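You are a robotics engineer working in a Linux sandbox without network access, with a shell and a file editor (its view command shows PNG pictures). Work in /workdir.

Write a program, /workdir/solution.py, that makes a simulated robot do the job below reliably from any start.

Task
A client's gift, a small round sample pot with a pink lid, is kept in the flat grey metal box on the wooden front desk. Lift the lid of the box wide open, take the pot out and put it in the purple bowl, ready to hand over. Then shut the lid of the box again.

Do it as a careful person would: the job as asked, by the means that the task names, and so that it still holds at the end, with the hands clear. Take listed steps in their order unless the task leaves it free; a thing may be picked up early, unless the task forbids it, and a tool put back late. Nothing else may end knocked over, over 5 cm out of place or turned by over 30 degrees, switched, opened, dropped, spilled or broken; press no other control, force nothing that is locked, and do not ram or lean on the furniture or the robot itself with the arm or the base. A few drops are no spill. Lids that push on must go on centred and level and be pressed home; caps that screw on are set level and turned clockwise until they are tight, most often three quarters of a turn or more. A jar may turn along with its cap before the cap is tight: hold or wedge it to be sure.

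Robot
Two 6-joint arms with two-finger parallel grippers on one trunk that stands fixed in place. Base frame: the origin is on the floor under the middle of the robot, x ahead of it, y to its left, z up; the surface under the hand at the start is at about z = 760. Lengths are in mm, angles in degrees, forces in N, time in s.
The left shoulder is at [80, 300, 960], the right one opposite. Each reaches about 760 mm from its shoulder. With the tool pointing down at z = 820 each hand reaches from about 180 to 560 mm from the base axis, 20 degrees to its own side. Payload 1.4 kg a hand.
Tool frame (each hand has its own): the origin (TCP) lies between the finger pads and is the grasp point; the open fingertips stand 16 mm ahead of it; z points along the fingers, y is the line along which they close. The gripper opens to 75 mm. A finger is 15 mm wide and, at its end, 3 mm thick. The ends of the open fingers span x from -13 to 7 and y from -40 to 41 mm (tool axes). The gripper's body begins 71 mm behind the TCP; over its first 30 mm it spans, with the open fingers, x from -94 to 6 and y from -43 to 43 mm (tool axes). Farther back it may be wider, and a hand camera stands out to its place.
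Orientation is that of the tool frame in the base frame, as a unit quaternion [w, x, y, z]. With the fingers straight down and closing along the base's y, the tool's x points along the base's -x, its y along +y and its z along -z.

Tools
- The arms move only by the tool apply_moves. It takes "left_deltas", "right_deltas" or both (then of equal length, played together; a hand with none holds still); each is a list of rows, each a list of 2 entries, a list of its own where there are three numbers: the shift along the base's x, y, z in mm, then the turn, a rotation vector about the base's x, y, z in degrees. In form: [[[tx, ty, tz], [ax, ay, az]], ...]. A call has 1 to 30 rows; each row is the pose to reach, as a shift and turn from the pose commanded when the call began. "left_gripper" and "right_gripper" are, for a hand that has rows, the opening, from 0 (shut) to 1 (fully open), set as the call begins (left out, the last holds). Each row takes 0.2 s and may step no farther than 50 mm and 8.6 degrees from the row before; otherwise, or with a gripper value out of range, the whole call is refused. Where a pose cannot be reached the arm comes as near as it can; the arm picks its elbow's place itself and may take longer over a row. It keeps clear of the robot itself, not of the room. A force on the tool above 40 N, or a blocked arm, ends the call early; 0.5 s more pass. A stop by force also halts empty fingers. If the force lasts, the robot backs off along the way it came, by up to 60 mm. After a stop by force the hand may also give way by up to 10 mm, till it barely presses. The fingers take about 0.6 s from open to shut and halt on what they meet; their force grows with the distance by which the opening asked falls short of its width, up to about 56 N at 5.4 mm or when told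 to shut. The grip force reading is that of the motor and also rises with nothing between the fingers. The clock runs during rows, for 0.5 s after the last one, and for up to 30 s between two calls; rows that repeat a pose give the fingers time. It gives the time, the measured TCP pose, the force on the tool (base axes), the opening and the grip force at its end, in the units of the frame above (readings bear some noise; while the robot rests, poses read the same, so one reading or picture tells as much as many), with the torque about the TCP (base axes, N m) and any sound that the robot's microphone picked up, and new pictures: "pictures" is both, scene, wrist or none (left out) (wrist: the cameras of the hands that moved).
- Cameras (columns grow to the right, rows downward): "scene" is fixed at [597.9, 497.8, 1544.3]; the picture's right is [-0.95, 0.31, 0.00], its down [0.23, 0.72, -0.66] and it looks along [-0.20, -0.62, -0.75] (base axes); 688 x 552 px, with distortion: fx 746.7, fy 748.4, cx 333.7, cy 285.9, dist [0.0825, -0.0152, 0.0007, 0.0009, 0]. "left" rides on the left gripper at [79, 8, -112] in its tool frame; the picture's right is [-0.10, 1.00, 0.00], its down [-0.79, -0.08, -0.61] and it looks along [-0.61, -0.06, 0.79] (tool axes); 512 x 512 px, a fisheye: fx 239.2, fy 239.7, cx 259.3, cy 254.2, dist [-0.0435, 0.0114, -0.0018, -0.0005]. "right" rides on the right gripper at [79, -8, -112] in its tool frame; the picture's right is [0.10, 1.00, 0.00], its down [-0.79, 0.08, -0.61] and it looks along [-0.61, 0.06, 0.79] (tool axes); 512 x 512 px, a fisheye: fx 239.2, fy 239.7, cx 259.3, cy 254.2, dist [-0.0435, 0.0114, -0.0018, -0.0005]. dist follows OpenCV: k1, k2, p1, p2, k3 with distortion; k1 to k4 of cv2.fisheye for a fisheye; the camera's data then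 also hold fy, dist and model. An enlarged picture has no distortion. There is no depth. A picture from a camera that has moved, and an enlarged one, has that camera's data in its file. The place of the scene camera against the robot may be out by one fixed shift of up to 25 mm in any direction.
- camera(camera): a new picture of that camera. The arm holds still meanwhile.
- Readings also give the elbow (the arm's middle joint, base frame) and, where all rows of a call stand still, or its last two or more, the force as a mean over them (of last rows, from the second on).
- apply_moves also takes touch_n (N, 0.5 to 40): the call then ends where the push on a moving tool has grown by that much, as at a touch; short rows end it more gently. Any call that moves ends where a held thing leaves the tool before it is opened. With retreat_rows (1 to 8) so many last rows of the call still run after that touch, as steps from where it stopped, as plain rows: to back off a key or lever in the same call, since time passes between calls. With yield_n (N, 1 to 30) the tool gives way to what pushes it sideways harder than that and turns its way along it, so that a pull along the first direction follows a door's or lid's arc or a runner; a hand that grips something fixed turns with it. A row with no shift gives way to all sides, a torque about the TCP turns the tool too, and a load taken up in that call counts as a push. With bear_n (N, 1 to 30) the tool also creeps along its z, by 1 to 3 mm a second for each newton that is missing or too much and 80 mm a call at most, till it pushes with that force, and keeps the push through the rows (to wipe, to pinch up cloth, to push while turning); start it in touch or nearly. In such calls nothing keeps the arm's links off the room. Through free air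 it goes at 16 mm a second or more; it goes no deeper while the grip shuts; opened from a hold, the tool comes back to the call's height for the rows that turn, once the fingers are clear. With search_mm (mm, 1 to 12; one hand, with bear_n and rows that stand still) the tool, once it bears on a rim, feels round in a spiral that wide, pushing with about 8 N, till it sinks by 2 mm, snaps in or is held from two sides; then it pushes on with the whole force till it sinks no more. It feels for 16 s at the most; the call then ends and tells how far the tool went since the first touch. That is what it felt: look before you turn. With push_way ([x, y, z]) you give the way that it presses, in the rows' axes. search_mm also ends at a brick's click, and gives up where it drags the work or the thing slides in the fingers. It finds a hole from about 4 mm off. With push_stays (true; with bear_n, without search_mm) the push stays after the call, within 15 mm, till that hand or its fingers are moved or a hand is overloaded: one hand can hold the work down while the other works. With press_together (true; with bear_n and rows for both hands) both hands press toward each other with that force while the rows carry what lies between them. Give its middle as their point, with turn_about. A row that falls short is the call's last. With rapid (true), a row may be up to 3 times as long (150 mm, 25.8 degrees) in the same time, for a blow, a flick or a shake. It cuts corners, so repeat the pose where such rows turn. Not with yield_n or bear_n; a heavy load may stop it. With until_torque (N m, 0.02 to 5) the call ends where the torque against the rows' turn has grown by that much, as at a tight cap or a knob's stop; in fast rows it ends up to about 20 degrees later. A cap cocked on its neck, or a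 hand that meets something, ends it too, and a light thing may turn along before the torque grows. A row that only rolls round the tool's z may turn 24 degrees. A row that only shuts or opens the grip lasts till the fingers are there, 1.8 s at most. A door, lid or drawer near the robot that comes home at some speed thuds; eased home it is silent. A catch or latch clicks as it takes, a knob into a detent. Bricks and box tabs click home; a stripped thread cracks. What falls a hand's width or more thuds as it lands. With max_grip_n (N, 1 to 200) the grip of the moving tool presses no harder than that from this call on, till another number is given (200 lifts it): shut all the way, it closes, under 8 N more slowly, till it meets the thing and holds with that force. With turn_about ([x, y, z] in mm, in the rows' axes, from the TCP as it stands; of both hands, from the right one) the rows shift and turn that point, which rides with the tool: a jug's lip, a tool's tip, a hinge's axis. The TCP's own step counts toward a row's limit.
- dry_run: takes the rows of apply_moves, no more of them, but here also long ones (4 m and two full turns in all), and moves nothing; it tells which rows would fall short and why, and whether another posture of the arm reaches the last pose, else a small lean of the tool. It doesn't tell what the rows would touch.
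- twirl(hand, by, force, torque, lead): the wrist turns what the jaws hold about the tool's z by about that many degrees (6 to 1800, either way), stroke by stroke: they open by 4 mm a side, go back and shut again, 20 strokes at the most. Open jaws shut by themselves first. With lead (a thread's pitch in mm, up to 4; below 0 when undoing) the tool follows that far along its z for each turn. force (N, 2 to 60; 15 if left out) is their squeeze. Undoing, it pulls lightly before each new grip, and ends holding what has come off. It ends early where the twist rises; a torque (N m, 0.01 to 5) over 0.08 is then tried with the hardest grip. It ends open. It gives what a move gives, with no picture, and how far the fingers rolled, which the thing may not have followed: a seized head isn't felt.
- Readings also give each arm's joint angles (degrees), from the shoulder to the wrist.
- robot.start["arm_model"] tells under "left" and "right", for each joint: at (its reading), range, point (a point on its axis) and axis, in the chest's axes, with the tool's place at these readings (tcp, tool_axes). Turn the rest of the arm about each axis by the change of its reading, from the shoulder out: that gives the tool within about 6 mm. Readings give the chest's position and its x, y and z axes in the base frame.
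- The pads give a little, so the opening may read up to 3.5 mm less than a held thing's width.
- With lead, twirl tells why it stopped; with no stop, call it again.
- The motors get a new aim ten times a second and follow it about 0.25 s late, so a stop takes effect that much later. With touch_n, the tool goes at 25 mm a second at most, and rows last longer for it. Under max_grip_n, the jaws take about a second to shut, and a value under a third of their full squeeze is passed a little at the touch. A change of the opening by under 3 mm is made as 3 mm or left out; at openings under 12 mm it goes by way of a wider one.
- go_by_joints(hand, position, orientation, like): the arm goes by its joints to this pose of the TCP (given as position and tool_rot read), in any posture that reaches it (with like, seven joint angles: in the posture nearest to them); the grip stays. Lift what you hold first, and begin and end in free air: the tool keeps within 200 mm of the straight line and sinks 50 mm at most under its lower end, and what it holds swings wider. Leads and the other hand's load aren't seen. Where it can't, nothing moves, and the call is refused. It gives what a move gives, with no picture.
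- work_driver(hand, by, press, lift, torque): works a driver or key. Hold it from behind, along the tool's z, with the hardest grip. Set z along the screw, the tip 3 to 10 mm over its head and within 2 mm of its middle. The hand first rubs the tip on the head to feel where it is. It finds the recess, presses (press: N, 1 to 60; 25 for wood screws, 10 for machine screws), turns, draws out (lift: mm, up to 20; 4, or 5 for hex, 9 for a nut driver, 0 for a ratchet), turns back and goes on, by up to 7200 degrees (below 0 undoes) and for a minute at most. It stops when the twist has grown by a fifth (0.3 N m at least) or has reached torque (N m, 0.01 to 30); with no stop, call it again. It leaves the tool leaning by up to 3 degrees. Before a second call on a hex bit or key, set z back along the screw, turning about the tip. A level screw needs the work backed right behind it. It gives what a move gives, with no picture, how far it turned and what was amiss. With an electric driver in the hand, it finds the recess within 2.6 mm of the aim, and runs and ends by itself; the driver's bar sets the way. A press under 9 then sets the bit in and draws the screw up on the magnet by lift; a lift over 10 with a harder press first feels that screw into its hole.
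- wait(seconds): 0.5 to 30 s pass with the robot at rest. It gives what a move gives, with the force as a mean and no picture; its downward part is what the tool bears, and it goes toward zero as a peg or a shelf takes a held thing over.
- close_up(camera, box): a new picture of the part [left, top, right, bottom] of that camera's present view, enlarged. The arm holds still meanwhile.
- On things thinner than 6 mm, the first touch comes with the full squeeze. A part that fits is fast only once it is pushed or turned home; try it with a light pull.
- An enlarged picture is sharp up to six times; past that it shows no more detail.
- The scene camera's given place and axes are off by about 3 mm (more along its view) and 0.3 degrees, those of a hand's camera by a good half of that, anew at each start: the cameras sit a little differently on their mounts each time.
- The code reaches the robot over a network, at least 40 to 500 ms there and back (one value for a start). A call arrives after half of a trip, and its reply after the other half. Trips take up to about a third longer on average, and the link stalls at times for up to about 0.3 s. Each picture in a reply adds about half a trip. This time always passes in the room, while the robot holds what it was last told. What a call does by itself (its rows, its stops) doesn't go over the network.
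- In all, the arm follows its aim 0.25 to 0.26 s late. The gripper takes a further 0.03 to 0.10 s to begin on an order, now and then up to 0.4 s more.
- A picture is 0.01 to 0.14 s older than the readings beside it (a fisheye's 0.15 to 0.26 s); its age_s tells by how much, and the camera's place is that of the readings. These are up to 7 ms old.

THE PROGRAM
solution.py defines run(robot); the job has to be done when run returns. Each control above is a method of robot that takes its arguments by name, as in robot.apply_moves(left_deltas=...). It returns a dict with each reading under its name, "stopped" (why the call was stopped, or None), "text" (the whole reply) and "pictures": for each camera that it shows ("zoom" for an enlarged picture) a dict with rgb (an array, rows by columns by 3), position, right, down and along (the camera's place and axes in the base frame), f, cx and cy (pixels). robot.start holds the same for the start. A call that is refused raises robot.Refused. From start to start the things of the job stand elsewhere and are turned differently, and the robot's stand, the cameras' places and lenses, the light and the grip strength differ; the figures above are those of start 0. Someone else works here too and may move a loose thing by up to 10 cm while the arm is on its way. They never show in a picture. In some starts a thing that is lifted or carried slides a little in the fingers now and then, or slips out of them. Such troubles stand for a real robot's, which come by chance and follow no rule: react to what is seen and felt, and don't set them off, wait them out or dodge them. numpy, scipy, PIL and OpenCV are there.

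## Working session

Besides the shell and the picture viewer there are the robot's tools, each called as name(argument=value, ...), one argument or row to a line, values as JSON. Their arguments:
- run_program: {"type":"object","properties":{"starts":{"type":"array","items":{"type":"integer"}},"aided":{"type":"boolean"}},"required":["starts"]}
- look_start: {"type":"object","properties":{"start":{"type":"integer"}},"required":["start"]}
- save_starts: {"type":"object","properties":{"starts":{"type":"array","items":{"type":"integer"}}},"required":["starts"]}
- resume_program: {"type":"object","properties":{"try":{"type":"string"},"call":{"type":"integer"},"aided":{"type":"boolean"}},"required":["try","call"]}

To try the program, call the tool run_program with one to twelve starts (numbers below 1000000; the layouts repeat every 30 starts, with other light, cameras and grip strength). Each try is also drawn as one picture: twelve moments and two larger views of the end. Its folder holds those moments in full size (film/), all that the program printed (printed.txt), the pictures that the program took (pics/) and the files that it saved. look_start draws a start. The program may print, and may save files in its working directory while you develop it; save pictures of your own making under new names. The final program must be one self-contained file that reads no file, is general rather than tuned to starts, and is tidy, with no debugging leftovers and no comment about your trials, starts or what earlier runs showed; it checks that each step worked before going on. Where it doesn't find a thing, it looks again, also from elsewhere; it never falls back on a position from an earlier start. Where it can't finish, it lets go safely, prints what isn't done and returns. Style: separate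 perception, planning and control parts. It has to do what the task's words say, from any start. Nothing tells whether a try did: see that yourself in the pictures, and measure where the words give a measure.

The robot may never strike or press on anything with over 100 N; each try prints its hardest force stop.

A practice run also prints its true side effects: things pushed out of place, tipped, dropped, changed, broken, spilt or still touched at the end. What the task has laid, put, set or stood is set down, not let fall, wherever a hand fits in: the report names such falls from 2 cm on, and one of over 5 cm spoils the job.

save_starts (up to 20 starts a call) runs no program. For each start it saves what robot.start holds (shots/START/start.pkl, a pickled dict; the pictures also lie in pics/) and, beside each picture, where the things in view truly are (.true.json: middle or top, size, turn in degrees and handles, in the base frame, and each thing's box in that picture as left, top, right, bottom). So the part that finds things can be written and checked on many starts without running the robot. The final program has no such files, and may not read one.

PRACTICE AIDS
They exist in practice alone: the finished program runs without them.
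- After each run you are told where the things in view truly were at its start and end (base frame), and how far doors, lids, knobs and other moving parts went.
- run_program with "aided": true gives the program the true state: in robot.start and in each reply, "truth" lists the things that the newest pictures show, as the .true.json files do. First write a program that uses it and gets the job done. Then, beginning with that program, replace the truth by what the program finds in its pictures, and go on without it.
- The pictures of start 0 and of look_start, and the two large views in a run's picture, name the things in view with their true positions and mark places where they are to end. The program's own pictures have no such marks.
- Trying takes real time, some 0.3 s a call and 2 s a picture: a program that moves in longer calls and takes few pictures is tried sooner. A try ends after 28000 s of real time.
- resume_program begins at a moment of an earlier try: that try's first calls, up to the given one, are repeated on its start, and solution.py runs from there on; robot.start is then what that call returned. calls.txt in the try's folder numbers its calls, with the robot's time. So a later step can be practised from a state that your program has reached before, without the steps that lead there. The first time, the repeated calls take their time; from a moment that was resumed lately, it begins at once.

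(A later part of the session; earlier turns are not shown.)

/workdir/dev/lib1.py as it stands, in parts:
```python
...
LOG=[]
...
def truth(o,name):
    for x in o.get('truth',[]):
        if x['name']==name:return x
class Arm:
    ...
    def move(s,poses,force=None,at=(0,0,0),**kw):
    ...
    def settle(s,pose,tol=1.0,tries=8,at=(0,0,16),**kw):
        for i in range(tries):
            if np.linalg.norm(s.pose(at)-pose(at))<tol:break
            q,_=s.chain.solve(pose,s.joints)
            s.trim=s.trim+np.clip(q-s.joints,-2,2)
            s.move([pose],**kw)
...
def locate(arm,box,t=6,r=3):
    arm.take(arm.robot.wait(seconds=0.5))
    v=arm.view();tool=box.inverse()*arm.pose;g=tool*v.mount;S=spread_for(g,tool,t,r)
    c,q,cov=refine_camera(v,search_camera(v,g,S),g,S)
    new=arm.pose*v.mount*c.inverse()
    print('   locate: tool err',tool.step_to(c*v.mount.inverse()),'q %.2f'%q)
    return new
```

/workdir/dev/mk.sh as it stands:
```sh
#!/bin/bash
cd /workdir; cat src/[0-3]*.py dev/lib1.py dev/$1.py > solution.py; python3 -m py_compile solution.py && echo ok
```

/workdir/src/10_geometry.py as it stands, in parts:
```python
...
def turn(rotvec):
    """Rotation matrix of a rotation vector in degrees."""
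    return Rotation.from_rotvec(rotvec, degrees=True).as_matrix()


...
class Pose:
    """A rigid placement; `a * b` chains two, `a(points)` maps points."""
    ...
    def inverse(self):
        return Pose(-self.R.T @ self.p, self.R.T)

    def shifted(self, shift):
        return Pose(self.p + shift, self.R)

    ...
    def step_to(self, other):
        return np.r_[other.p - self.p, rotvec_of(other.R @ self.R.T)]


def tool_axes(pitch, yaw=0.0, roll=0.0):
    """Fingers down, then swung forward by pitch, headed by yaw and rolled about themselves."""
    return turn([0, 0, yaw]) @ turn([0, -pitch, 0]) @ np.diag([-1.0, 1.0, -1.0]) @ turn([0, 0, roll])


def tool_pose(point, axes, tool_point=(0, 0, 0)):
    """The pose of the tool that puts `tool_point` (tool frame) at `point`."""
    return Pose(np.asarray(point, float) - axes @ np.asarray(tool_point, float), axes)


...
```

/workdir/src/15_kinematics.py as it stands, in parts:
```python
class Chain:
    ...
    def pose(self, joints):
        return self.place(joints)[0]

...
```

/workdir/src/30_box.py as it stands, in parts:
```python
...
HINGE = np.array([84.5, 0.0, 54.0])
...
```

resume_program(
  try="010_start1",
  call=25,
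  aided=true,
)

```text
start 1: the program ran to its end; ended at 51 s after 16 calls; force stops 0; side effects: none; picture: runs/012_start1/film.png
truly, at the start (base frame, mm): cash box lid middle [528.0, 121.0, 836.0], turned to -0.0 degrees (shut 0.0, open 105.0); mask bowl middle [447.0, -90.0, 788.0], turned 142.0 degrees; gift card middle [420.0, -310.0, 760.0], turned -100.0 degrees; body tape measure middle [416.0, 350.0, 768.0], turned -180.0 degrees; tube of hand cream middle [520.0, 350.0, 825.0], turned -100.0 degrees; cash box middle [530.0, 121.0, 786.0], turned -90.0 degrees; receipt printer feed button middle [649.0, -325.0, 891.0], slid to -0.0 (shut 0.0, open 2.0); card reader middle [534.0, 88.0, 804.0], turned 180.0 degrees; dust cloth middle [462.0, 548.0, 763.0], its own corners [[372.0, 660.0, 763.0], [349.0, 464.0, 764.0], [546.0, 440.0, 764.0], [569.0, 636.0, 764.0]], 100% lying open; receipt printer middle [720.0, -280.0, 824.0], turned -90.0 degrees; front desk left top drawer middle [490.0, 490.0, 621.0], slid to 0.0 (shut 0.0, open 343.0); aroma diffuser power switch middle [625.0, -546.0, 786.0], turned to -7.0 degrees (shut -7.0, open 7.0); receipt printer paper lid middle [745.0, -280.0, 879.0], turned to -0.0 degrees (shut 0.0, open 95.0); aroma diffuser lid middle [703.0, -520.0, 879.0], turned to -0.0 degrees (shut 0.0, open 100.0); aroma diffuser middle [696.0, -520.0, 815.0], turned -90.0 degrees; tissue box middle [770.0, 320.0, 796.0], turned -88.0 degrees
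truly, at the end (base frame, mm): cash box lid middle [533.0, 121.0, 836.0], turned to -0.0 degrees (shut 0.0, open 105.0); sample pot of cream middle [517.0, 143.0, 806.0], turned -160.0 degrees; mask bowl middle [447.0, -90.0, 788.0], turned 142.0 degrees; gift card middle [420.0, -310.0, 760.0], turned -100.0 degrees; cash box middle [535.0, 121.0, 786.0], turned -90.0 degrees; card reader middle [540.0, 89.0, 801.0], turned 179.0 degrees; body tape measure middle [416.0, 350.0, 768.0], turned -180.0 degrees; tube of hand cream middle [520.0, 350.0, 825.0], turned -100.0 degrees; receipt printer middle [720.0, -280.0, 824.0], turned -90.0 degrees; aroma diffuser power switch middle [625.0, -546.0, 786.0], turned to -7.0 degrees (shut -7.0, open 7.0); aroma diffuser lid middle [703.0, -520.0, 879.0], turned to -0.0 degrees (shut 0.0, open 100.0); aroma diffuser middle [696.0, -520.0, 815.0], turned -90.0 degrees; tissue box middle [770.0, 320.0, 796.0], turned -88.0 degrees; dust cloth middle [462.0, 548.0, 763.0], its own corners [[372.0, 660.0, 763.0], [349.0, 464.0, 764.0], [546.0, 440.0, 764.0], [569.0, 636.0, 764.0]], 100% lying open; jar of sugar scrub middle [747.0, 186.0, 1185.0], turned -78.0 degrees; jar of clay mask middle [747.0, 97.0, 1185.0], turned -103.0 degrees
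truly, parts that move: cash box lid turns from 0 (shut) to 105 (open) degrees: -0 at the start, -0 to 36.9 on the way, -0 at the end; receipt printer feed button slides from 0 (shut) to 2 (open) mm: -0 at the start, -0 to -0 on the way, -0 at the end; front desk left top drawer slides from 0 (shut) to 343 (open) mm: 0 at the start, 0 to 0 on the way, 0 at the end; aroma diffuser power switch turns from -7 (shut) to 7 (open) degrees: -7 at the start, -7 to -7 on the way, -7 at the end; receipt printer paper lid turns from 0 (shut) to 95 (open) degrees: -0 at the start, -0 to -0 on the way, -0 at the end; aroma diffuser lid turns from 0 (shut) to 100 (open) degrees: -0 at the start, -0 to -0 on the way, -0 at the end; card reader enter key slides from 0 (shut) to 2 (open) mm: -0 at the start, -0 to -0 on the way, -0 at the end; card reader cancel key slides from 0 (shut) to 2 (open) mm: -0 at the start, -0 to -0 on the way, -0 at the end
['arm_model']
   10 LID 11.8 [621.0, 121.0, 814.0] lag [-0.1 -0.3 -0.   1.6 -0.8  2.2] F [ 0.1  0.2 -5.3] gap 8.1
   13 LID 13.2 [621.0, 121.0, 814.0] lag [-0.2 -0.2  0.2  0.5 -0.9  2.5] F [ 1.8 -0.9 -3.9] gap 8.1
   16 LID 14.5 [621.0, 121.0, 814.0] lag [-0.2 -0.7  0.1  0.2 -0.7  2.8] F [-1.1 -0.2 -2.7] gap 7.8
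   20 LID 16.8 [621.0, 121.0, 814.0] lag [-0.3 -1.2 -0.2 -0.6 -0.1  2.8] F [ 1.1 -0.1 -5.8] gap 7.8
   25 LID 20.8 [621.0, 121.0, 814.0] lag [-0.2 -0.9 -0.7 -2.5  0.9  2.3] F [-0.2  0.7 -6.3] gap 7.5
   30 LID 25.7 [621.0, 121.0, 814.0] lag [-0.6 -1.5 -1.3 -2.3  0.7  2.1] F [-2.4  0.  -4.9] gap 7.8
   35 LID 30.9 [621.0, 121.0, 814.0] lag [-0.9 -1.6 -1.7 -3.4  0.5  1.6] F [-4.3 -1.  -5.1] gap 7.5
   40 LID 36.9 [621.0, 121.0, 814.0] lag [-1.  -1.6 -1.5 -5.   0.6  1.5] F [-3.2 -1.3 -4.7] gap 7.5
   35 LID 34.2 [621.0, 121.0, 814.0] lag [-0.2 -0.8 -0.8 -7.5  2.5  1.5] F [ 1.3 -1.7  0. ] gap 7.8
   30 LID 28.7 [621.0, 121.0, 814.0] lag [-0.4 -0.8 -0.7 -7.8  2.   1.1] F [-4.9  1.   1.5] gap 7.8
   25 LID 23.5 [621.0, 121.0, 814.0] lag [-0.5 -1.  -0.9 -7.6  1.9  1.1] F [-2.7  0.  -0.2] gap 7.8
   open LID 16.7 [621.0, 121.0, 814.0] lag [-0.3 -0.1 -0.3 -1.2  0.3 -0.7] F [-0.5  0.8  2.1] gap 38.0
   away LID -0.0 [621.0, 121.0, 814.0] lag [-0.1 -0.9  0.1  0.1  0.  -0.4] F [ 3.5 -2.1 -3.3] gap 37.7
   later LID -0.0 [621.0, 121.0, 814.0] lag [ 0.   0.  -0.2  0.7  0.2  0.1] F [-0.5 -1.2  2.8] gap 37.7
```

```bash
cd /workdir && cat > dev/e10.py <<'EOF'
TAB=np.array([-87.5,0,60.5])
def pinch_tab(L,box,y=15,pitch=70,yaw=0):
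    R=tool_axes(pitch,yaw,90);pin=np.array([-1.5,0,12.5])
    grasp=tool_pose(TAB+[0,y,0],R,pin)
    pre=grasp.shifted([-25,0,-8])
    L.move([box*pre.shifted([0,0,80])],grip=0.7)
    L.move([box*pre]);L.settle(box*pre,2,3)
    box=locate(L,box)
    pre=grasp.shifted([-12,0,0])
    L.move([box*pre]);L.settle(box*pre,1.5,4)
    box=locate(L,box,3,1)
    L.move([box*pre],grip=0.25)
    for dx in (-7,-3,0,1):
        L.move([box*grasp.shifted([dx,0,0])]);L.trim=L.trim+np.clip(L.aim-L.joints,-1,1)*.5
    L.move([box*grasp.shifted([1,0,0])]*3,grip=0,pictures='wrist')
    print('   tool in box',grasp.step_to(box.inverse()*L.pose),L.gap,truth(L.o,'cash box lid')['pivot'])
    return box
def run(robot):
    lid=truth(robot.start,'cash box lid');box=Pose(np.array(lid['pivot'])-HINGE)
    L=Arm(robot,'left');L.verbose=False
    L.move([Pose([380,300,1000],tool_axes(0)),box*tool_pose([-140,0,200],tool_axes(35))])
    box=pinch_tab(L,box)
    robot.close_up(camera='left',box=[215,195,295,275])
    held=L.pose;L.trim=L.trim*0
    for f in (3,4.5,6,7.5,9,10.5,12,14):
        o=L.move([held],force=[-0.5*f,0,f],at=(0,0,12),step=6,pictures='wrist')
        t=truth(o,'cash box lid');print('   F',f,'LID',t['now'],t['pivot'],t['handles'],L.gap,L.force,o['text'].count('ound') and o['text'][-200:])
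        if t['now']>3 or t['handles'][0][2]>826 or L.gap<3:break
    pickle.dump(LOG,open('log.pkl','wb'))
EOF
dev/mk.sh e10; python3 - <<'EOF'
import json,glob
for s in range(20):
    d={}
    for f in glob.glob(f'/workdir/shots/{s}/pics/*.true.json'):
        for t in json.load(open(f))['things']:d[t['name']]=t
    p=d['cash box lid']['pivot'];b=d.get('mask bowl',{}).get('centre')
    print(s,p[0]-86,p[1],b and (b[0]-p[0]+84.5,b[1]-p[1]),end=' | ')
EOF
```

```text
ok
0 580.0 121.0 (-117.5, -221.0) | 1 530.0 121.0 (-84.5, -211.0) | 2 480.0 121.0 (-75.5, -315.0) | 3 530.0 121.0 (-60.5, -300.0) | 4 530.0 121.0 (-64.5, -218.0) | 5 530.0 71.0 (-109.5, -248.0) | 6 530.0 121.0 (-80.5, -255.0) | 7 580.0 121.0 (-86.5, -292.0) | 8 480.0 171.0 (-101.5, -310.0) | 9 480.0 121.0 (8.5, -331.0) | 10 580.0 71.0 (-25.5, -254.0) | 11 580.0 121.0 (-39.5, -331.0) | 12 530.0 121.0 (-69.5, -228.0) | 13 480.0 171.0 (-99.5, -227.0) | 14 530.0 121.0 (10.5, -235.0) | 15 480.0 121.0 (-47.5, -279.0) | 16 480.0 121.0 (0.5, -205.0) | 17 480.0 71.0 (-8.5, -300.0) | 18 530.0 121.0 (0.5, -328.0) | 19 530.0 171.0 (-53.5, -313.0) | 
```

run_program(
  starts=[0,2,3,4,5,6],
  aided=true,
)

```text
start 0: the program ran to its end; ended at 27 s after 26 calls; force stops 0; side effects: cash box lid is still touched; picture: runs/013_start0/film.png
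truly, at the start (base frame, mm): cash box lid middle [578.0, 121.0, 836.0], turned to -0.0 degrees (shut 0.0, open 105.0); mask bowl middle [464.0, -100.0, 788.0], turned -77.0 degrees; gift card middle [470.0, -310.0, 760.0], turned -100.0 degrees; body tape measure middle [466.0, 350.0, 768.0], turned -180.0 degrees; tube of hand cream middle [570.0, 350.0, 825.0], turned -100.0 degrees; cash box middle [580.0, 121.0, 786.0], turned -90.0 degrees; receipt printer feed button middle [699.0, -325.0, 891.0], slid to -0.0 (shut 0.0, open 2.0); dust cloth middle [512.0, 548.0, 763.0], its own corners [[422.0, 660.0, 763.0], [399.0, 464.0, 764.0], [596.0, 440.0, 764.0], [619.0, 636.0, 764.0]], 100% lying open; card reader middle [584.0, 88.0, 804.0], turned 180.0 degrees; front desk right top drawer middle [540.0, -450.0, 621.0], slid to 0.0 (shut 0.0, open 343.0); front desk left top drawer middle [540.0, 490.0, 621.0], slid to 0.0 (shut 0.0, open 343.0); receipt printer middle [770.0, -280.0, 824.0], turned -90.0 degrees; aroma diffuser power switch middle [675.0, -546.0, 786.0], turned to -7.0 degrees (shut -7.0, open 7.0); receipt printer paper lid middle [795.0, -280.0, 879.0], turned to -0.0 degrees (shut 0.0, open 95.0); aroma diffuser lid middle [753.0, -520.0, 879.0], turned to -0.0 degrees (shut 0.0, open 100.0); aroma diffuser middle [746.0, -520.0, 815.0], turned -90.0 degrees
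truly, at the end (base frame, mm): cash box lid middle [581.0, 121.0, 840.0], turned to 0.2 degrees (shut 0.0, open 105.0); mask bowl middle [464.0, -100.0, 788.0], turned -77.0 degrees; cash box middle [581.0, 121.0, 790.0], turned -90.0 degrees; card reader middle [586.0, 88.0, 806.0], turned 180.0 degrees; jar of sugar scrub middle [594.0, 205.0, 793.0], turned -175.0 degrees; gift card middle [470.0, -310.0, 760.0], turned -100.0 degrees; tube of hand cream middle [570.0, 350.0, 825.0], turned -100.0 degrees; receipt printer feed button middle [699.0, -325.0, 891.0], slid to -0.0 (shut 0.0, open 2.0); front desk right top drawer middle [540.0, -450.0, 621.0], slid to 0.0 (shut 0.0, open 343.0); receipt printer middle [770.0, -280.0, 824.0], turned -90.0 degrees; aroma diffuser power switch middle [675.0, -546.0, 786.0], turned to -7.0 degrees (shut -7.0, open 7.0); tissue box middle [820.0, 320.0, 796.0], turned -88.0 degrees; receipt printer paper lid middle [795.0, -280.0, 879.0], turned to -0.0 degrees (shut 0.0, open 95.0); aroma diffuser lid middle [753.0, -520.0, 879.0], turned to -0.0 degrees (shut 0.0, open 100.0); front desk left top drawer middle [540.0, 490.0, 621.0], slid to 0.0 (shut 0.0, open 343.0); aroma diffuser middle [746.0, -520.0, 815.0], turned -90.0 degrees
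truly, parts that move: cash box lid turns from 0 (shut) to 105 (open) degrees: -0 at the start, -0 to 0.2 on the way, 0.2 at the end; receipt printer feed button slides from 0 (shut) to 2 (open) mm: -0 at the start, -0 to -0 on the way, -0 at the end; front desk right top drawer slides from 0 (shut) to 343 (open) mm: 0 at the start, 0 to 0 on the way, 0 at the end; front desk left top drawer slides from 0 (shut) to 343 (open) mm: 0 at the start, 0 to 0 on the way, 0 at the end; aroma diffuser power switch turns from -7 (shut) to 7 (open) degrees: -7 at the start, -7 to -7 on the way, -7 at the end; receipt printer paper lid turns from 0 (shut) to 95 (open) degrees: -0 at the start, -0 to -0 on the way, -0 at the end; aroma diffuser lid turns from 0 (shut) to 100 (open) degrees: -0 at the start, -0 to -0 on the way, -0 at the end
   locate: tool err [-11.5  -1.3  15.2  -0.3  -1.3   1.1] q 0.81
   locate: tool err [ 1.2 -0.1 -1.2  0.2  0.3 -0. ] q 0.78
   tool in box [-1.1  0.4  0.8  0.3 -0.1  0.2] 9.2 [666.0, 121.0, 814.0]
   F 3 LID 0.1 [666.0, 121.0, 814.0] [[493.0, 121.0, 821.0]] 9.2 [ 0.4  0.1 -3.2] 0
   F 4.5 LID 0.1 [666.0, 121.0, 814.0] [[493.0, 121.0, 821.0]] 9.2 [ 0.8  0.4 -3.3] 0
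   F 6 LID 0.1 [666.0, 121.0, 814.0] [[493.0, 121.0, 821.0]] 9.2 [ 1.3 -0.9 -7.2] 0
   F 7.5 LID 0.2 [666.0, 121.0, 814.0] [[493.0, 121.0, 821.0]] 9.0 [ 1.1 -0.8 -5.7] 0
   F 9 LID 0.2 [667.0, 121.0, 814.0] [[495.0, 121.0, 824.0]] 8.8 [ 3.5 -0.4 -8.9] 0
   F 10.5 LID 0.2 [668.0, 121.0, 814.0] [[496.0, 121.0, 827.0]] 8.8 [ 0.6  2.  -5.1] 0

start 2: the program ran to its end; ended at 21 s after 20 calls; force stops 0; side effects: cash box lid is still touched; picture: runs/013_start2/film.png
truly, at the start (base frame, mm): cash box lid middle [478.0, 121.0, 836.0], turned to -0.0 degrees (shut 0.0, open 105.0); mask bowl middle [406.0, -194.0, 788.0], turned 27.0 degrees; tube of hand cream middle [470.0, 350.0, 825.0], turned -100.0 degrees; gift card middle [370.0, -310.0, 760.0], turned -100.0 degrees; body tape measure middle [366.0, 350.0, 768.0], turned -180.0 degrees; receipt printer feed button middle [599.0, -325.0, 891.0], slid to -0.0 (shut 0.0, open 2.0); cash box middle [480.0, 121.0, 786.0], turned -90.0 degrees; card reader middle [484.0, 88.0, 804.0], turned 180.0 degrees; dust cloth middle [412.0, 548.0, 763.0], its own corners [[322.0, 660.0, 763.0], [299.0, 464.0, 764.0], [496.0, 440.0, 764.0], [519.0, 636.0, 764.0]], 100% lying open; receipt printer middle [670.0, -280.0, 824.0], turned -90.0 degrees; receipt printer paper lid middle [695.0, -280.0, 879.0], turned to -0.0 degrees (shut 0.0, open 95.0); aroma diffuser power switch middle [575.0, -546.0, 786.0], turned to -7.0 degrees (shut -7.0, open 7.0); aroma diffuser lid middle [653.0, -520.0, 879.0], turned to -0.0 degrees (shut 0.0, open 100.0); aroma diffuser middle [646.0, -520.0, 815.0], turned -90.0 degrees; tissue box middle [720.0, 320.0, 796.0], turned -88.0 degrees
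truly, at the end (base frame, mm): cash box lid middle [481.0, 121.0, 842.0], turned to 3.6 degrees (shut 0.0, open 105.0); mask bowl middle [406.0, -194.0, 788.0], turned 27.0 degrees; cash box middle [482.0, 121.0, 786.0], turned -90.0 degrees; gift card middle [370.0, -310.0, 760.0], turned -100.0 degrees; card reader middle [486.0, 88.0, 804.0], turned 180.0 degrees; jar of sugar scrub middle [494.0, 206.0, 791.0], turned -176.0 degrees; receipt printer feed button middle [599.0, -325.0, 891.0], slid to -0.0 (shut 0.0, open 2.0); tube of hand cream middle [470.0, 350.0, 825.0], turned -100.0 degrees; receipt printer middle [670.0, -280.0, 824.0], turned -90.0 degrees; receipt printer paper lid middle [695.0, -280.0, 879.0], turned to -0.0 degrees (shut 0.0, open 95.0); aroma diffuser power switch middle [575.0, -546.0, 786.0], turned to -7.0 degrees (shut -7.0, open 7.0); aroma diffuser lid middle [653.0, -520.0, 879.0], turned to -0.0 degrees (shut 0.0, open 100.0); aroma diffuser middle [646.0, -520.0, 815.0], turned -90.0 degrees; tissue box middle [720.0, 320.0, 796.0], turned -88.0 degrees; tube of foot balm middle [683.0, -339.0, 1225.0], turned -85.0 degrees; tube of sun cream middle [682.0, -206.0, 1225.0], turned -92.0 degrees
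truly, parts that move: cash box lid turns from 0 (shut) to 105 (open) degrees: -0 at the start, -0 to 3.6 on the way, 3.6 at the end; receipt printer feed button slides from 0 (shut) to 2 (open) mm: -0 at the start, -0 to -0 on the way, -0 at the end; receipt printer paper lid turns from 0 (shut) to 95 (open) degrees: -0 at the start, -0 to -0 on the way, -0 at the end; aroma diffuser power switch turns from -7 (shut) to 7 (open) degrees: -7 at the start, -7 to -7 on the way, -7 at the end; aroma diffuser lid turns from 0 (shut) to 100 (open) degrees: -0 at the start, -0 to -0 on the way, -0 at the end; front desk right top drawer slides from 0 (shut) to 343 (open) mm: 0 at the start, 0 to 0 on the way, 0 at the end
   locate: tool err [-14.1   2.   11.9  -1.8  -0.4   1.5] q 0.83
   locate: tool err [ 0.7 -0.5 -0.2  0.2 -0.4 -0.2] q 0.83
   tool in box [-1.8  3.7 -0.3  0.7 -0.2  1. ] 9.3 [568.0, 121.0, 814.0]
   F 3 LID 0.1 [568.0, 121.0, 814.0] [[395.0, 121.0, 821.0]] 9.3 [ 1.2  1.  -5.9] 0
   F 4.5 LID 0.2 [568.0, 121.0, 814.0] [[395.0, 121.0, 821.0]] 9.3 [ 0.2  0.6 -6.8] 0
   F 6 LID 0.2 [568.0, 121.0, 814.0] [[395.0, 121.0, 821.0]] 9.3 [-0.3  0.7 -5.8] 0
   F 7.5 LID 3.3 [568.0, 121.0, 814.0] [[396.0, 121.0, 831.0]] 9.0 [-1.7  2.2 -0.9] 0

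start 3: the program ran to its end; ended at 24 s after 23 calls; force stops 0; side effects: cash box lid is still touched; picture: runs/013_start3/film.png
truly, at the start (base frame, mm): cash box lid middle [528.0, 121.0, 836.0], turned to -0.0 degrees (shut 0.0, open 105.0); mask bowl middle [471.0, -179.0, 788.0], turned -21.0 degrees; gift card middle [420.0, -310.0, 760.0], turned -100.0 degrees; body tape measure middle [416.0, 350.0, 768.0], turned -180.0 degrees; tube of hand cream middle [520.0, 350.0, 825.0], turned -100.0 degrees; receipt printer feed button middle [649.0, -325.0, 891.0], slid to -0.0 (shut 0.0, open 2.0); cash box middle [530.0, 121.0, 786.0], turned -90.0 degrees; card reader middle [534.0, 88.0, 804.0], turned 180.0 degrees; dust cloth middle [462.0, 548.0, 763.0], its own corners [[372.0, 660.0, 763.0], [349.0, 464.0, 764.0], [546.0, 440.0, 764.0], [569.0, 636.0, 764.0]], 100% lying open; front desk right top drawer middle [490.0, -450.0, 621.0], slid to 0.0 (shut 0.0, open 343.0); receipt printer middle [720.0, -280.0, 824.0], turned -90.0 degrees; front desk left top drawer middle [490.0, 490.0, 621.0], slid to 0.0 (shut 0.0, open 343.0); aroma diffuser power switch middle [625.0, -546.0, 786.0], turned to -7.0 degrees (shut -7.0, open 7.0); receipt printer paper lid middle [745.0, -280.0, 879.0], turned to -0.0 degrees (shut 0.0, open 95.0); aroma diffuser lid middle [703.0, -520.0, 879.0], turned to -0.0 degrees (shut 0.0, open 100.0); aroma diffuser middle [696.0, -520.0, 815.0], turned -90.0 degrees
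truly, at the end (base frame, mm): cash box lid middle [533.0, 121.0, 841.0], turned to 0.2 degrees (shut 0.0, open 105.0); mask bowl middle [471.0, -179.0, 788.0], turned -21.0 degrees; cash box middle [532.0, 121.0, 791.0], turned -90.0 degrees; gift card middle [420.0, -310.0, 760.0], turned -100.0 degrees; card reader middle [537.0, 88.0, 807.0], turned 180.0 degrees; jar of sugar scrub middle [545.0, 205.0, 794.0], turned -175.0 degrees; body tape measure middle [416.0, 350.0, 768.0], turned -180.0 degrees; tube of hand cream middle [520.0, 350.0, 825.0], turned -100.0 degrees; receipt printer feed button middle [649.0, -325.0, 891.0], slid to -0.0 (shut 0.0, open 2.0); front desk right top drawer middle [490.0, -450.0, 621.0], slid to 0.0 (shut 0.0, open 343.0); receipt printer middle [720.0, -280.0, 824.0], turned -90.0 degrees; aroma diffuser power switch middle [625.0, -546.0, 786.0], turned to -7.0 degrees (shut -7.0, open 7.0); receipt printer paper lid middle [745.0, -280.0, 879.0], turned to -0.0 degrees (shut 0.0, open 95.0); aroma diffuser lid middle [703.0, -520.0, 879.0], turned to -0.0 degrees (shut 0.0, open 100.0); aroma diffuser middle [696.0, -520.0, 815.0], turned -90.0 degrees; tissue box middle [770.0, 320.0, 796.0], turned -88.0 degrees
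truly, parts that move: cash box lid turns from 0 (shut) to 105 (open) degrees: -0 at the start, -0 to 0.2 on the way, 0.2 at the end; receipt printer feed button slides from 0 (shut) to 2 (open) mm: -0 at the start, -0 to -0 on the way, -0 at the end; front desk right top drawer slides from 0 (shut) to 343 (open) mm: 0 at the start, 0 to 0 on the way, 0 at the end; front desk left top drawer slides from 0 (shut) to 343 (open) mm: 0 at the start, 0 to 0 on the way, 0 at the end; aroma diffuser power switch turns from -7 (shut) to 7 (open) degrees: -7 at the start, -7 to -7 on the way, -7 at the end; receipt printer paper lid turns from 0 (shut) to 95 (open) degrees: -0 at the start, -0 to -0 on the way, -0 at the end; aroma diffuser lid turns from 0 (shut) to 100 (open) degrees: -0 at the start, -0 to -0 on the way, -0 at the end
   locate: tool err [-11.7  -5.6  15.2   0.8  -2.3  -0.4] q 0.85
   locate: tool err [-0.5 -2.  -0.7  0.2  0.1 -0. ] q 0.81
   tool in box [-1.4  1.6  0.3  0.2 -0.4  0.5] 9.4 [616.0, 121.0, 814.0]
   F 3 LID 0.0 [616.0, 121.0, 814.0] [[444.0, 121.0, 821.0]] 9.4 [ 1.5 -1.5 -5.7] 0
   F 4.5 LID 0.1 [616.0, 121.0, 814.0] [[444.0, 121.0, 821.0]] 9.4 [-0.5 -1.  -6.1] 0
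   F 6 LID 0.1 [616.0, 121.0, 814.0] [[444.0, 121.0, 821.0]] 9.4 [ 0.5 -0.2 -5.3] 0
   F 7.5 LID 0.1 [617.0, 121.0, 814.0] [[444.0, 121.0, 821.0]] 9.4 [ 0.2  0.3 -6.9] 0
   F 9 LID 0.1 [617.0, 121.0, 814.0] [[444.0, 121.0, 822.0]] 9.4 [ 2.4 -0.2 -9.4] 0
   F 10.5 LID 0.1 [618.0, 121.0, 814.0] [[445.0, 121.0, 825.0]] 9.1 [ 3.   2.2 -9.8] 0
   F 12 LID 0.2 [619.0, 121.0, 814.0] [[447.0, 120.0, 831.0]] 8.8 [ 4.1  0.1 -9. ] 0

start 4: the program ran to its end; ended at 34 s after 27 calls; force stops 0; side effects: cash box lid is still touched; picture: runs/013_start4/film.png
truly, at the start (base frame, mm): cash box lid middle [528.0, 121.0, 836.0], turned to -0.0 degrees (shut 0.0, open 105.0); mask bowl middle [467.0, -97.0, 788.0], turned 163.0 degrees; gift card middle [420.0, -310.0, 760.0], turned -100.0 degrees; body tape measure middle [416.0, 350.0, 768.0], turned -180.0 degrees; tube of hand cream middle [520.0, 350.0, 825.0], turned -100.0 degrees; cash box middle [530.0, 121.0, 786.0], turned -90.0 degrees; receipt printer feed button middle [649.0, -325.0, 891.0], slid to -0.0 (shut 0.0, open 2.0); card reader middle [534.0, 88.0, 804.0], turned 180.0 degrees; dust cloth middle [462.0, 548.0, 763.0], its own corners [[372.0, 660.0, 763.0], [349.0, 464.0, 764.0], [546.0, 440.0, 764.0], [569.0, 636.0, 764.0]], 100% lying open; front desk right top drawer middle [490.0, -450.0, 621.0], slid to 0.0 (shut 0.0, open 343.0); receipt printer middle [720.0, -280.0, 824.0], turned -90.0 degrees; receipt printer paper lid middle [745.0, -280.0, 879.0], turned to -0.0 degrees (shut 0.0, open 95.0); aroma diffuser power switch middle [625.0, -546.0, 786.0], turned to -7.0 degrees (shut -7.0, open 7.0); aroma diffuser lid middle [703.0, -520.0, 879.0], turned to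 -0.0 degrees (shut 0.0, open 100.0); aroma diffuser middle [696.0, -520.0, 815.0], turned -90.0 degrees; tissue box middle [770.0, 320.0, 796.0], turned -88.0 degrees
truly, at the end (base frame, mm): cash box lid middle [549.0, 122.0, 846.0], turned to 6.0 degrees (shut 0.0, open 105.0); sample pot of cream middle [532.0, 145.0, 806.0], turned -176.0 degrees; mask bowl middle [467.0, -97.0, 788.0], turned 163.0 degrees; card reader enter key middle [540.0, 164.0, 795.0], slid to -0.0 (shut 0.0, open 2.0); cash box middle [549.0, 122.0, 786.0], turned -93.0 degrees; card reader middle [551.0, 90.0, 801.0], turned 176.0 degrees; gift card middle [420.0, -310.0, 760.0], turned -100.0 degrees; lid of the jar of sugar scrub middle [567.0, 207.0, 813.0], turned -174.0 degrees; jar of sugar scrub middle [567.0, 206.0, 790.0], turned -174.0 degrees; tube of hand cream middle [520.0, 350.0, 825.0], turned -100.0 degrees; body tape measure middle [416.0, 350.0, 768.0], turned -180.0 degrees; receipt printer feed button middle [649.0, -325.0, 891.0], slid to -0.0 (shut 0.0, open 2.0); front desk right top drawer middle [490.0, -450.0, 621.0], slid to 0.0 (shut 0.0, open 343.0); receipt printer middle [720.0, -280.0, 824.0], turned -90.0 degrees; receipt printer paper lid middle [745.0, -280.0, 879.0], turned to -0.0 degrees (shut 0.0, open 95.0); aroma diffuser power switch middle [625.0, -546.0, 786.0], turned to -7.0 degrees (shut -7.0, open 7.0)
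truly, parts that move: cash box lid turns from 0 (shut) to 105 (open) degrees: -0 at the start, -0 to 6 on the way, 6 at the end; receipt printer feed button slides from 0 (shut) to 2 (open) mm: -0 at the start, -0 to -0 on the way, -0 at the end; front desk right top drawer slides from 0 (shut) to 343 (open) mm: 0 at the start, 0 to 0 on the way, 0 at the end; receipt printer paper lid turns from 0 (shut) to 95 (open) degrees: -0 at the start, -0 to -0 on the way, -0 at the end; aroma diffuser power switch turns from -7 (shut) to 7 (open) degrees: -7 at the start, -7 to -7 on the way, -7 at the end; aroma diffuser lid turns from 0 (shut) to 100 (open) degrees: -0 at the start, -0 to -0 on the way, -0 at the end; card reader enter key slides from 0 (shut) to 2 (open) mm: -0 at the start, -0 to -0 on the way, -0 at the end
   locate: tool err [  1.    8.1 -11.6   1.8   5.3   0.5] q 0.75
   locate: tool err [-0.  -1.2 -5.1  0.1  1.3 -0.4] q 0.64
   tool in box [ 0.5 -1.7  1.3  0.2 -0.  -0.4] 9.3 [634.0, 118.0, 814.0]
   F 3 LID 0.1 [634.0, 118.0, 814.0] [[462.0, 127.0, 821.0]] 9.3 [ 2.3 -2.1 -3.5] 0
   F 4.5 LID 0.2 [634.0, 118.0, 814.0] [[462.0, 127.0, 821.0]] 9.3 [ 2.3 -1.6 -5.3] 0
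   F 6 LID 0.2 [634.0, 118.0, 814.0] [[462.0, 127.0, 821.0]] 9.3 [ 1.6 -1.  -2.4] 0
   F 7.5 LID 0.4 [634.0, 118.0, 814.0] [[462.0, 127.0, 822.0]] 9.3 [ 2.1 -0.9 -6.3] 0
   F 9 LID 5.9 [634.0, 118.0, 814.0] [[463.0, 127.0, 838.0]] 8.4 [-2.4 -0.9 -1.2] 0

start 5: the program ran to its end; ended at 25 s after 22 calls; force stops 0; side effects: cash box lid is still touched; picture: runs/013_start5/film.png
truly, at the start (base frame, mm): cash box lid middle [528.0, 71.0, 836.0], turned to -0.0 degrees (shut 0.0, open 105.0); mask bowl middle [422.0, -177.0, 788.0], turned -180.0 degrees; body tape measure middle [416.0, 300.0, 768.0], turned -180.0 degrees; gift card middle [420.0, -360.0, 760.0], turned -100.0 degrees; tube of hand cream middle [520.0, 300.0, 825.0], turned -100.0 degrees; dust cloth middle [462.0, 498.0, 763.0], its own corners [[372.0, 610.0, 763.0], [349.0, 414.0, 764.0], [546.0, 390.0, 764.0], [569.0, 586.0, 764.0]], 100% lying open; receipt printer feed button middle [649.0, -375.0, 891.0], slid to -0.0 (shut 0.0, open 2.0); cash box middle [530.0, 71.0, 786.0], turned -90.0 degrees; card reader middle [534.0, 38.0, 804.0], turned 180.0 degrees; receipt printer middle [720.0, -330.0, 824.0], turned -90.0 degrees; front desk right top drawer middle [490.0, -500.0, 621.0], slid to 0.0 (shut 0.0, open 343.0); receipt printer paper lid middle [745.0, -330.0, 879.0], turned to -0.0 degrees (shut 0.0, open 95.0); aroma diffuser power switch middle [625.0, -596.0, 786.0], turned to -7.0 degrees (shut -7.0, open 7.0); tissue box middle [770.0, 270.0, 796.0], turned -88.0 degrees; aroma diffuser lid middle [703.0, -570.0, 879.0], turned to -0.0 degrees (shut 0.0, open 100.0); aroma diffuser middle [696.0, -570.0, 815.0], turned -90.0 degrees
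truly, at the end (base frame, mm): cash box lid middle [530.0, 71.0, 843.0], turned to 4.0 degrees (shut 0.0, open 105.0); mask bowl middle [422.0, -177.0, 788.0], turned -180.0 degrees; cash box middle [531.0, 71.0, 786.0], turned -90.0 degrees; card reader middle [535.0, 38.0, 802.0], turned 180.0 degrees; gift card middle [420.0, -360.0, 760.0], turned -100.0 degrees; jar of sugar scrub middle [544.0, 155.0, 790.0], turned -173.0 degrees; body tape measure middle [416.0, 300.0, 768.0], turned -180.0 degrees; tube of hand cream middle [520.0, 300.0, 825.0], turned -100.0 degrees; receipt printer feed button middle [649.0, -375.0, 891.0], slid to -0.0 (shut 0.0, open 2.0); receipt printer middle [720.0, -330.0, 824.0], turned -90.0 degrees; front desk right top drawer middle [490.0, -500.0, 621.0], slid to 0.0 (shut 0.0, open 343.0); receipt printer paper lid middle [745.0, -330.0, 879.0], turned to -0.0 degrees (shut 0.0, open 95.0); aroma diffuser power switch middle [625.0, -596.0, 786.0], turned to -7.0 degrees (shut -7.0, open 7.0); tissue box middle [770.0, 270.0, 796.0], turned -88.0 degrees; aroma diffuser lid middle [703.0, -570.0, 879.0], turned to -0.0 degrees (shut 0.0, open 100.0); aroma diffuser middle [696.0, -570.0, 815.0], turned -90.0 degrees
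truly, parts that move: cash box lid turns from 0 (shut) to 105 (open) degrees: -0 at the start, -0 to 4 on the way, 4 at the end; receipt printer feed button slides from 0 (shut) to 2 (open) mm: -0 at the start, -0 to -0 on the way, -0 at the end; front desk right top drawer slides from 0 (shut) to 343 (open) mm: 0 at the start, 0 to 0 on the way, 0 at the end; receipt printer paper lid turns from 0 (shut) to 95 (open) degrees: -0 at the start, -0 to -0 on the way, -0 at the end; aroma diffuser power switch turns from -7 (shut) to 7 (open) degrees: -7 at the start, -7 to -7 on the way, -7 at the end; aroma diffuser lid turns from 0 (shut) to 100 (open) degrees: -0 at the start, -0 to -0 on the way, -0 at the end
   locate: tool err [ 5.2  5.  -8.2  0.5  4.4  0.5] q 0.73
   locate: tool err [ 1.2  3.   0.1  0.3 -0.8  0.2] q 0.79
   tool in box [-1.6  1.9  1.7  0.6 -0.4  0.8] 9.3 [617.0, 71.0, 814.0]
   F 3 LID 0.1 [617.0, 71.0, 814.0] [[444.0, 70.0, 821.0]] 9.3 [ 0.1 -0.7 -1.5] 0
   F 4.5 LID 0.2 [617.0, 71.0, 814.0] [[444.0, 70.0, 821.0]] 9.3 [ 1.2 -1.1 -6. ] 0
   F 6 LID 0.5 [617.0, 71.0, 814.0] [[444.0, 70.0, 822.0]] 9.3 [ 0.1  0.8 -5.7] 0
   F 7.5 LID 3.4 [617.0, 71.0, 814.0] [[444.0, 70.0, 831.0]] 8.7 [-1.   0.3 -2. ] 0

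start 6: the program ran to its end; ended at 33 s after 25 calls; force stops 0; side effects: cash box lid is still touched; picture: runs/013_start6/film.png
truly, at the start (base frame, mm): cash box lid middle [528.0, 121.0, 836.0], turned to -0.0 degrees (shut 0.0, open 105.0); mask bowl middle [451.0, -134.0, 788.0], turned -169.0 degrees; gift card middle [420.0, -310.0, 760.0], turned -100.0 degrees; body tape measure middle [416.0, 350.0, 768.0], turned -180.0 degrees; tube of hand cream middle [520.0, 350.0, 825.0], turned -100.0 degrees; cash box middle [530.0, 121.0, 786.0], turned -90.0 degrees; receipt printer feed button middle [649.0, -325.0, 891.0], slid to -0.0 (shut 0.0, open 2.0); card reader middle [534.0, 88.0, 804.0], turned 180.0 degrees; dust cloth middle [462.0, 548.0, 763.0], its own corners [[372.0, 660.0, 763.0], [349.0, 464.0, 764.0], [546.0, 440.0, 764.0], [569.0, 636.0, 764.0]], 100% lying open; receipt printer middle [720.0, -280.0, 824.0], turned -90.0 degrees; front desk left top drawer middle [490.0, 490.0, 621.0], slid to 0.0 (shut 0.0, open 343.0); receipt printer paper lid middle [745.0, -280.0, 879.0], turned to -0.0 degrees (shut 0.0, open 95.0); aroma diffuser power switch middle [625.0, -546.0, 786.0], turned to -7.0 degrees (shut -7.0, open 7.0); aroma diffuser lid middle [703.0, -520.0, 879.0], turned to -0.0 degrees (shut 0.0, open 100.0); aroma diffuser middle [696.0, -520.0, 815.0], turned -90.0 degrees; tissue box middle [770.0, 320.0, 796.0], turned -88.0 degrees
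truly, at the end (base frame, mm): cash box lid middle [532.0, 121.0, 840.0], turned to 0.2 degrees (shut 0.0, open 105.0); mask bowl middle [451.0, -134.0, 788.0], turned -169.0 degrees; cash box middle [532.0, 121.0, 790.0], turned -90.0 degrees; card reader middle [537.0, 88.0, 805.0], turned 180.0 degrees; gift card middle [420.0, -310.0, 760.0], turned -100.0 degrees; jar of sugar scrub middle [545.0, 205.0, 793.0], turned -173.0 degrees; receipt printer feed button middle [649.0, -325.0, 891.0], slid to -0.0 (shut 0.0, open 2.0); receipt printer middle [720.0, -280.0, 824.0], turned -90.0 degrees; receipt printer paper lid middle [745.0, -280.0, 879.0], turned to -0.0 degrees (shut 0.0, open 95.0); aroma diffuser power switch middle [625.0, -546.0, 786.0], turned to -7.0 degrees (shut -7.0, open 7.0); aroma diffuser lid middle [703.0, -520.0, 879.0], turned to -0.0 degrees (shut 0.0, open 100.0); aroma diffuser middle [696.0, -520.0, 815.0], turned -90.0 degrees; tissue box middle [770.0, 320.0, 796.0], turned -88.0 degrees
truly, parts that move: cash box lid turns from 0 (shut) to 105 (open) degrees: -0 at the start, -0 to 0.2 on the way, 0.2 at the end; receipt printer feed button slides from 0 (shut) to 2 (open) mm: -0 at the start, -0 to -0 on the way, -0 at the end; front desk left top drawer slides from 0 (shut) to 343 (open) mm: 0 at the start, 0 to 0 on the way, 0 at the end; receipt printer paper lid turns from 0 (shut) to 95 (open) degrees: -0 at the start, -0 to -0 on the way, -0 at the end; aroma diffuser power switch turns from -7 (shut) to 7 (open) degrees: -7 at the start, -7 to -7 on the way, -7 at the end; aroma diffuser lid turns from 0 (shut) to 100 (open) degrees: -0 at the start, -0 to -0 on the way, -0 at the end; front desk right top drawer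 slides from 0 (shut) to 343 (open) mm: 0 at the start, 0 to 0 on the way, 0 at the end
   locate: tool err [-7.   1.8  5.8 -2.9  1.1  1.7] q 0.75
   locate: tool err [-0.9  2.1  0.3  0.2 -0.1  0.2] q 0.72
   tool in box [-1.6 -0.2  2.5  0.6 -0.3  0.4] 9.2 [617.0, 121.0, 814.0]
   F 3 LID 0.1 [617.0, 121.0, 814.0] [[444.0, 121.0, 821.0]] 9.2 [ 0.9 -0.7 -2.4] 0
   F 4.5 LID 0.1 [617.0, 121.0, 814.0] [[444.0, 121.0, 821.0]] 9.2 [ 0.7 -0.7 -6.3] 0
   F 6 LID 0.1 [617.0, 121.0, 814.0] [[444.0, 121.0, 821.0]] 9.2 [ 0.9 -0.9 -7.2] 0
   F 7.5 LID 0.1 [618.0, 121.0, 814.0] [[445.0, 121.0, 822.0]] 9.1 [ 2.8 -0.8 -2.9] 0
   F 9 LID 0.2 [618.0, 121.0, 814.0] [[445.0, 121.0, 823.0]] 9.0 [  2.    2.1 -11.8] 0
   F 10.5 LID 0.2 [619.0, 121.0, 814.0] [[446.0, 120.0, 827.0]] 8.8 [  3.7  -0.7 -11.3] 0
```

```bash
cd /workdir && cat > dev/e11.py <<'EOF'
def slide(L,R,P,tip,box,V,d):
    T=box*tool_pose(P+[0,0,25],R,tip);L.trim*=0
    L.move([T]);L.settle(T,1.5,3,at=tip)
    if V:
        T=box*tool_pose(P+[0,0,-2],R,tip);L.move([T],step=6)
    base=L.pose
    L.move([base],force=[0,0,-V],at=tip,step=8);p0=L.pose(tip);out=[]
    for t in np.arange(2,15,2):
        L.move([base]*2,force=np.array([0,0,-V])+t*np.array(d),at=tip,step=10);out.append((L.pose(tip)-p0)@d)
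        if out[-1]>28:break
    print('  V',V,'tip',box.inverse()(p0),'slip',np.array(out),'F',L.force)
    L.move([L.pose]);L.move([L.pose.shifted([0,0,30])],pictures='wrist');print('   ',truth(L.o,'cash box lid')['pivot'])
def run(robot):
    lid=truth(robot.start,'cash box lid');box=Pose(np.array(lid['pivot'])-HINGE)
    L=Arm(robot,'left');L.verbose=False
    L.move([Pose([380,300,1000],tool_axes(0)),box*tool_pose([-140,0,200],tool_axes(35))])
    box=locate(L,box)
    R=tool_axes(15);tip=np.array([-1.5,0,16])
    L.move([box*tool_pose([0,0,120],R,tip)],grip=0.5)
    L.move([box*tool_pose([0,0,120],tool_axes(15,0,90),tip)])
    T=box*tool_pose([0,0,84],tool_axes(10,0,90),tip);L.move([T],step=8);L.settle(T,1.5,3)
    L.move([T]*4,grip=0,pictures='wrist');print('handle gap',L.gap,box.inverse()(L.pose(tip)))
    L.move([T]*2,grip=.3);L.move([T.shifted([0,0,40])]);L.move([box*tool_pose([-40,0,120],R,tip)],grip=0)
    for V in (0,10,20):
        slide(L,R,np.array([-45,20,82.]),tip,box,V,[0,-1,0])
    # pad edge of the right finger on the lid, the left finger beyond the left end
    L.move([L.pose],grip=1)
    R=turn([-25,0,0])@tool_axes(15)
    lo=min((np.array([-1.5,s*37.5,16]) for s in(-1,1)),key=lambda p:(R@p)[2]);hi=lo*[1,-1,1]
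    if (R@lo)[1]<0:R=turn([25,0,0])@tool_axes(15);lo,hi=hi,lo
    print(R@lo,R@hi)
    L.move([box*tool_pose([-45,0,170],R,hi)])
    for V in (10,):
        slide(L,turn([0,0,0])@R,np.array([-55,105,82.]),hi,box,V,[1,0,0])
    pickle.dump(LOG,open('log.pkl','wb'))
EOF
dev/mk.sh e11
```

```text
ok
```

run_program(
  starts=[8],
  aided=true,
)

```text
start 8: the program ran to its end; ended at 78 s after 61 calls; force stops 0; side effects: none; picture: runs/014_start8/film.png
truly, at the start (base frame, mm): cash box lid middle [478.0, 171.0, 836.0], turned to -0.0 degrees (shut 0.0, open 105.0); mask bowl middle [380.0, -139.0, 788.0], turned -57.0 degrees; gift card middle [370.0, -260.0, 760.0], turned -100.0 degrees; tube of hand cream middle [470.0, 400.0, 825.0], turned -100.0 degrees; body tape measure middle [366.0, 400.0, 768.0], turned -180.0 degrees; cash box middle [480.0, 171.0, 786.0], turned -90.0 degrees; receipt printer feed button middle [599.0, -275.0, 891.0], slid to -0.0 (shut 0.0, open 2.0); card reader middle [484.0, 138.0, 804.0], turned 180.0 degrees; aroma diffuser power switch middle [575.0, -496.0, 786.0], turned to -7.0 degrees (shut -7.0, open 7.0); front desk right top drawer middle [440.0, -400.0, 621.0], slid to 0.0 (shut 0.0, open 343.0); receipt printer middle [670.0, -230.0, 824.0], turned -90.0 degrees; receipt printer paper lid middle [695.0, -230.0, 879.0], turned to -0.0 degrees (shut 0.0, open 95.0); aroma diffuser lid middle [653.0, -470.0, 879.0], turned to -0.0 degrees (shut 0.0, open 100.0); aroma diffuser middle [646.0, -470.0, 815.0], turned -90.0 degrees; dust cloth middle [412.0, 598.0, 763.0], its own corners [[322.0, 710.0, 763.0], [299.0, 514.0, 764.0], [496.0, 490.0, 764.0], [519.0, 686.0, 764.0]], 100%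 lying open; tissue box middle [720.0, 370.0, 796.0], turned -88.0 degrees
truly, at the end (base frame, mm): cash box lid middle [478.0, 170.0, 836.0], turned to -0.0 degrees (shut 0.0, open 105.0); mask bowl middle [380.0, -139.0, 788.0], turned -57.0 degrees; tube of hand cream middle [477.0, 398.0, 827.0], turned -100.0 degrees; gift card middle [370.0, -260.0, 760.0], turned -100.0 degrees; body tape measure middle [366.0, 400.0, 768.0], turned -180.0 degrees; cash box middle [480.0, 171.0, 786.0], turned -90.0 degrees; receipt printer feed button middle [599.0, -275.0, 891.0], slid to -0.0 (shut 0.0, open 2.0); card reader middle [485.0, 138.0, 801.0], turned 179.0 degrees; aroma diffuser power switch middle [575.0, -496.0, 786.0], turned to -7.0 degrees (shut -7.0, open 7.0); front desk right top drawer middle [440.0, -400.0, 621.0], slid to 0.0 (shut 0.0, open 343.0); receipt printer middle [670.0, -230.0, 824.0], turned -90.0 degrees; tissue box middle [720.0, 370.0, 796.0], turned -88.0 degrees; dust cloth middle [412.0, 598.0, 763.0], its own corners [[322.0, 710.0, 763.0], [299.0, 514.0, 764.0], [496.0, 490.0, 764.0], [519.0, 686.0, 764.0]], 100% lying open; receipt printer paper lid middle [695.0, -230.0, 879.0], turned to -0.0 degrees (shut 0.0, open 95.0); aroma diffuser lid middle [653.0, -470.0, 879.0], turned to -0.0 degrees (shut 0.0, open 100.0); aroma diffuser middle [646.0, -470.0, 815.0], turned -90.0 degrees
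truly, parts that move: cash box lid turns from 0 (shut) to 105 (open) degrees: -0 at the start, -0 to -0 on the way, -0 at the end; receipt printer feed button slides from 0 (shut) to 2 (open) mm: -0 at the start, -0 to -0 on the way, -0 at the end; aroma diffuser power switch turns from -7 (shut) to 7 (open) degrees: -7 at the start, -7 to -7 on the way, -7 at the end; front desk right top drawer slides from 0 (shut) to 343 (open) mm: 0 at the start, 0 to 0 on the way, 0 at the end; receipt printer paper lid turns from 0 (shut) to 95 (open) degrees: -0 at the start, -0 to -0 on the way, -0 at the end; aroma diffuser lid turns from 0 (shut) to 100 (open) degrees: -0 at the start, -0 to -0 on the way, -0 at the end
   locate: tool err [ 2.2  3.3  0.6  1.9  0.9 -1.7] q 0.82
handle gap 7.7 [-1.5  0.2 83.4]
  V 0 tip [-45.6  20.3 106.5] slip [ 7.1 18.4 28.6] F [ 2.6  0.  -0.2]
    [566.0, 171.0, 814.0]
  V 10 tip [-44.8  21.5  82.8] slip [ 3.3  4.1  4.7  5.7 11.4 30.1] F [ 1.4  4.9 11.9]
    [566.0, 171.0, 814.0]
  V 20 tip [-49.6  24.2  82.6] slip [ 2.8  3.6  4.5  5.3  6.1 12.8 30.7] F [0.7 6.9 9.7]
    [566.0, 171.0, 814.0]
[  5.6  27.6 -29.5] [  5.6 -40.4   2.2]
  V 10 tip [-51.4 105.8  86.1] slip [ 0.4  0.9  1.2  4.1 13.  31.5] F [-8.6 -0.6  7.7]
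    [566.0, 170.0, 814.0]
```

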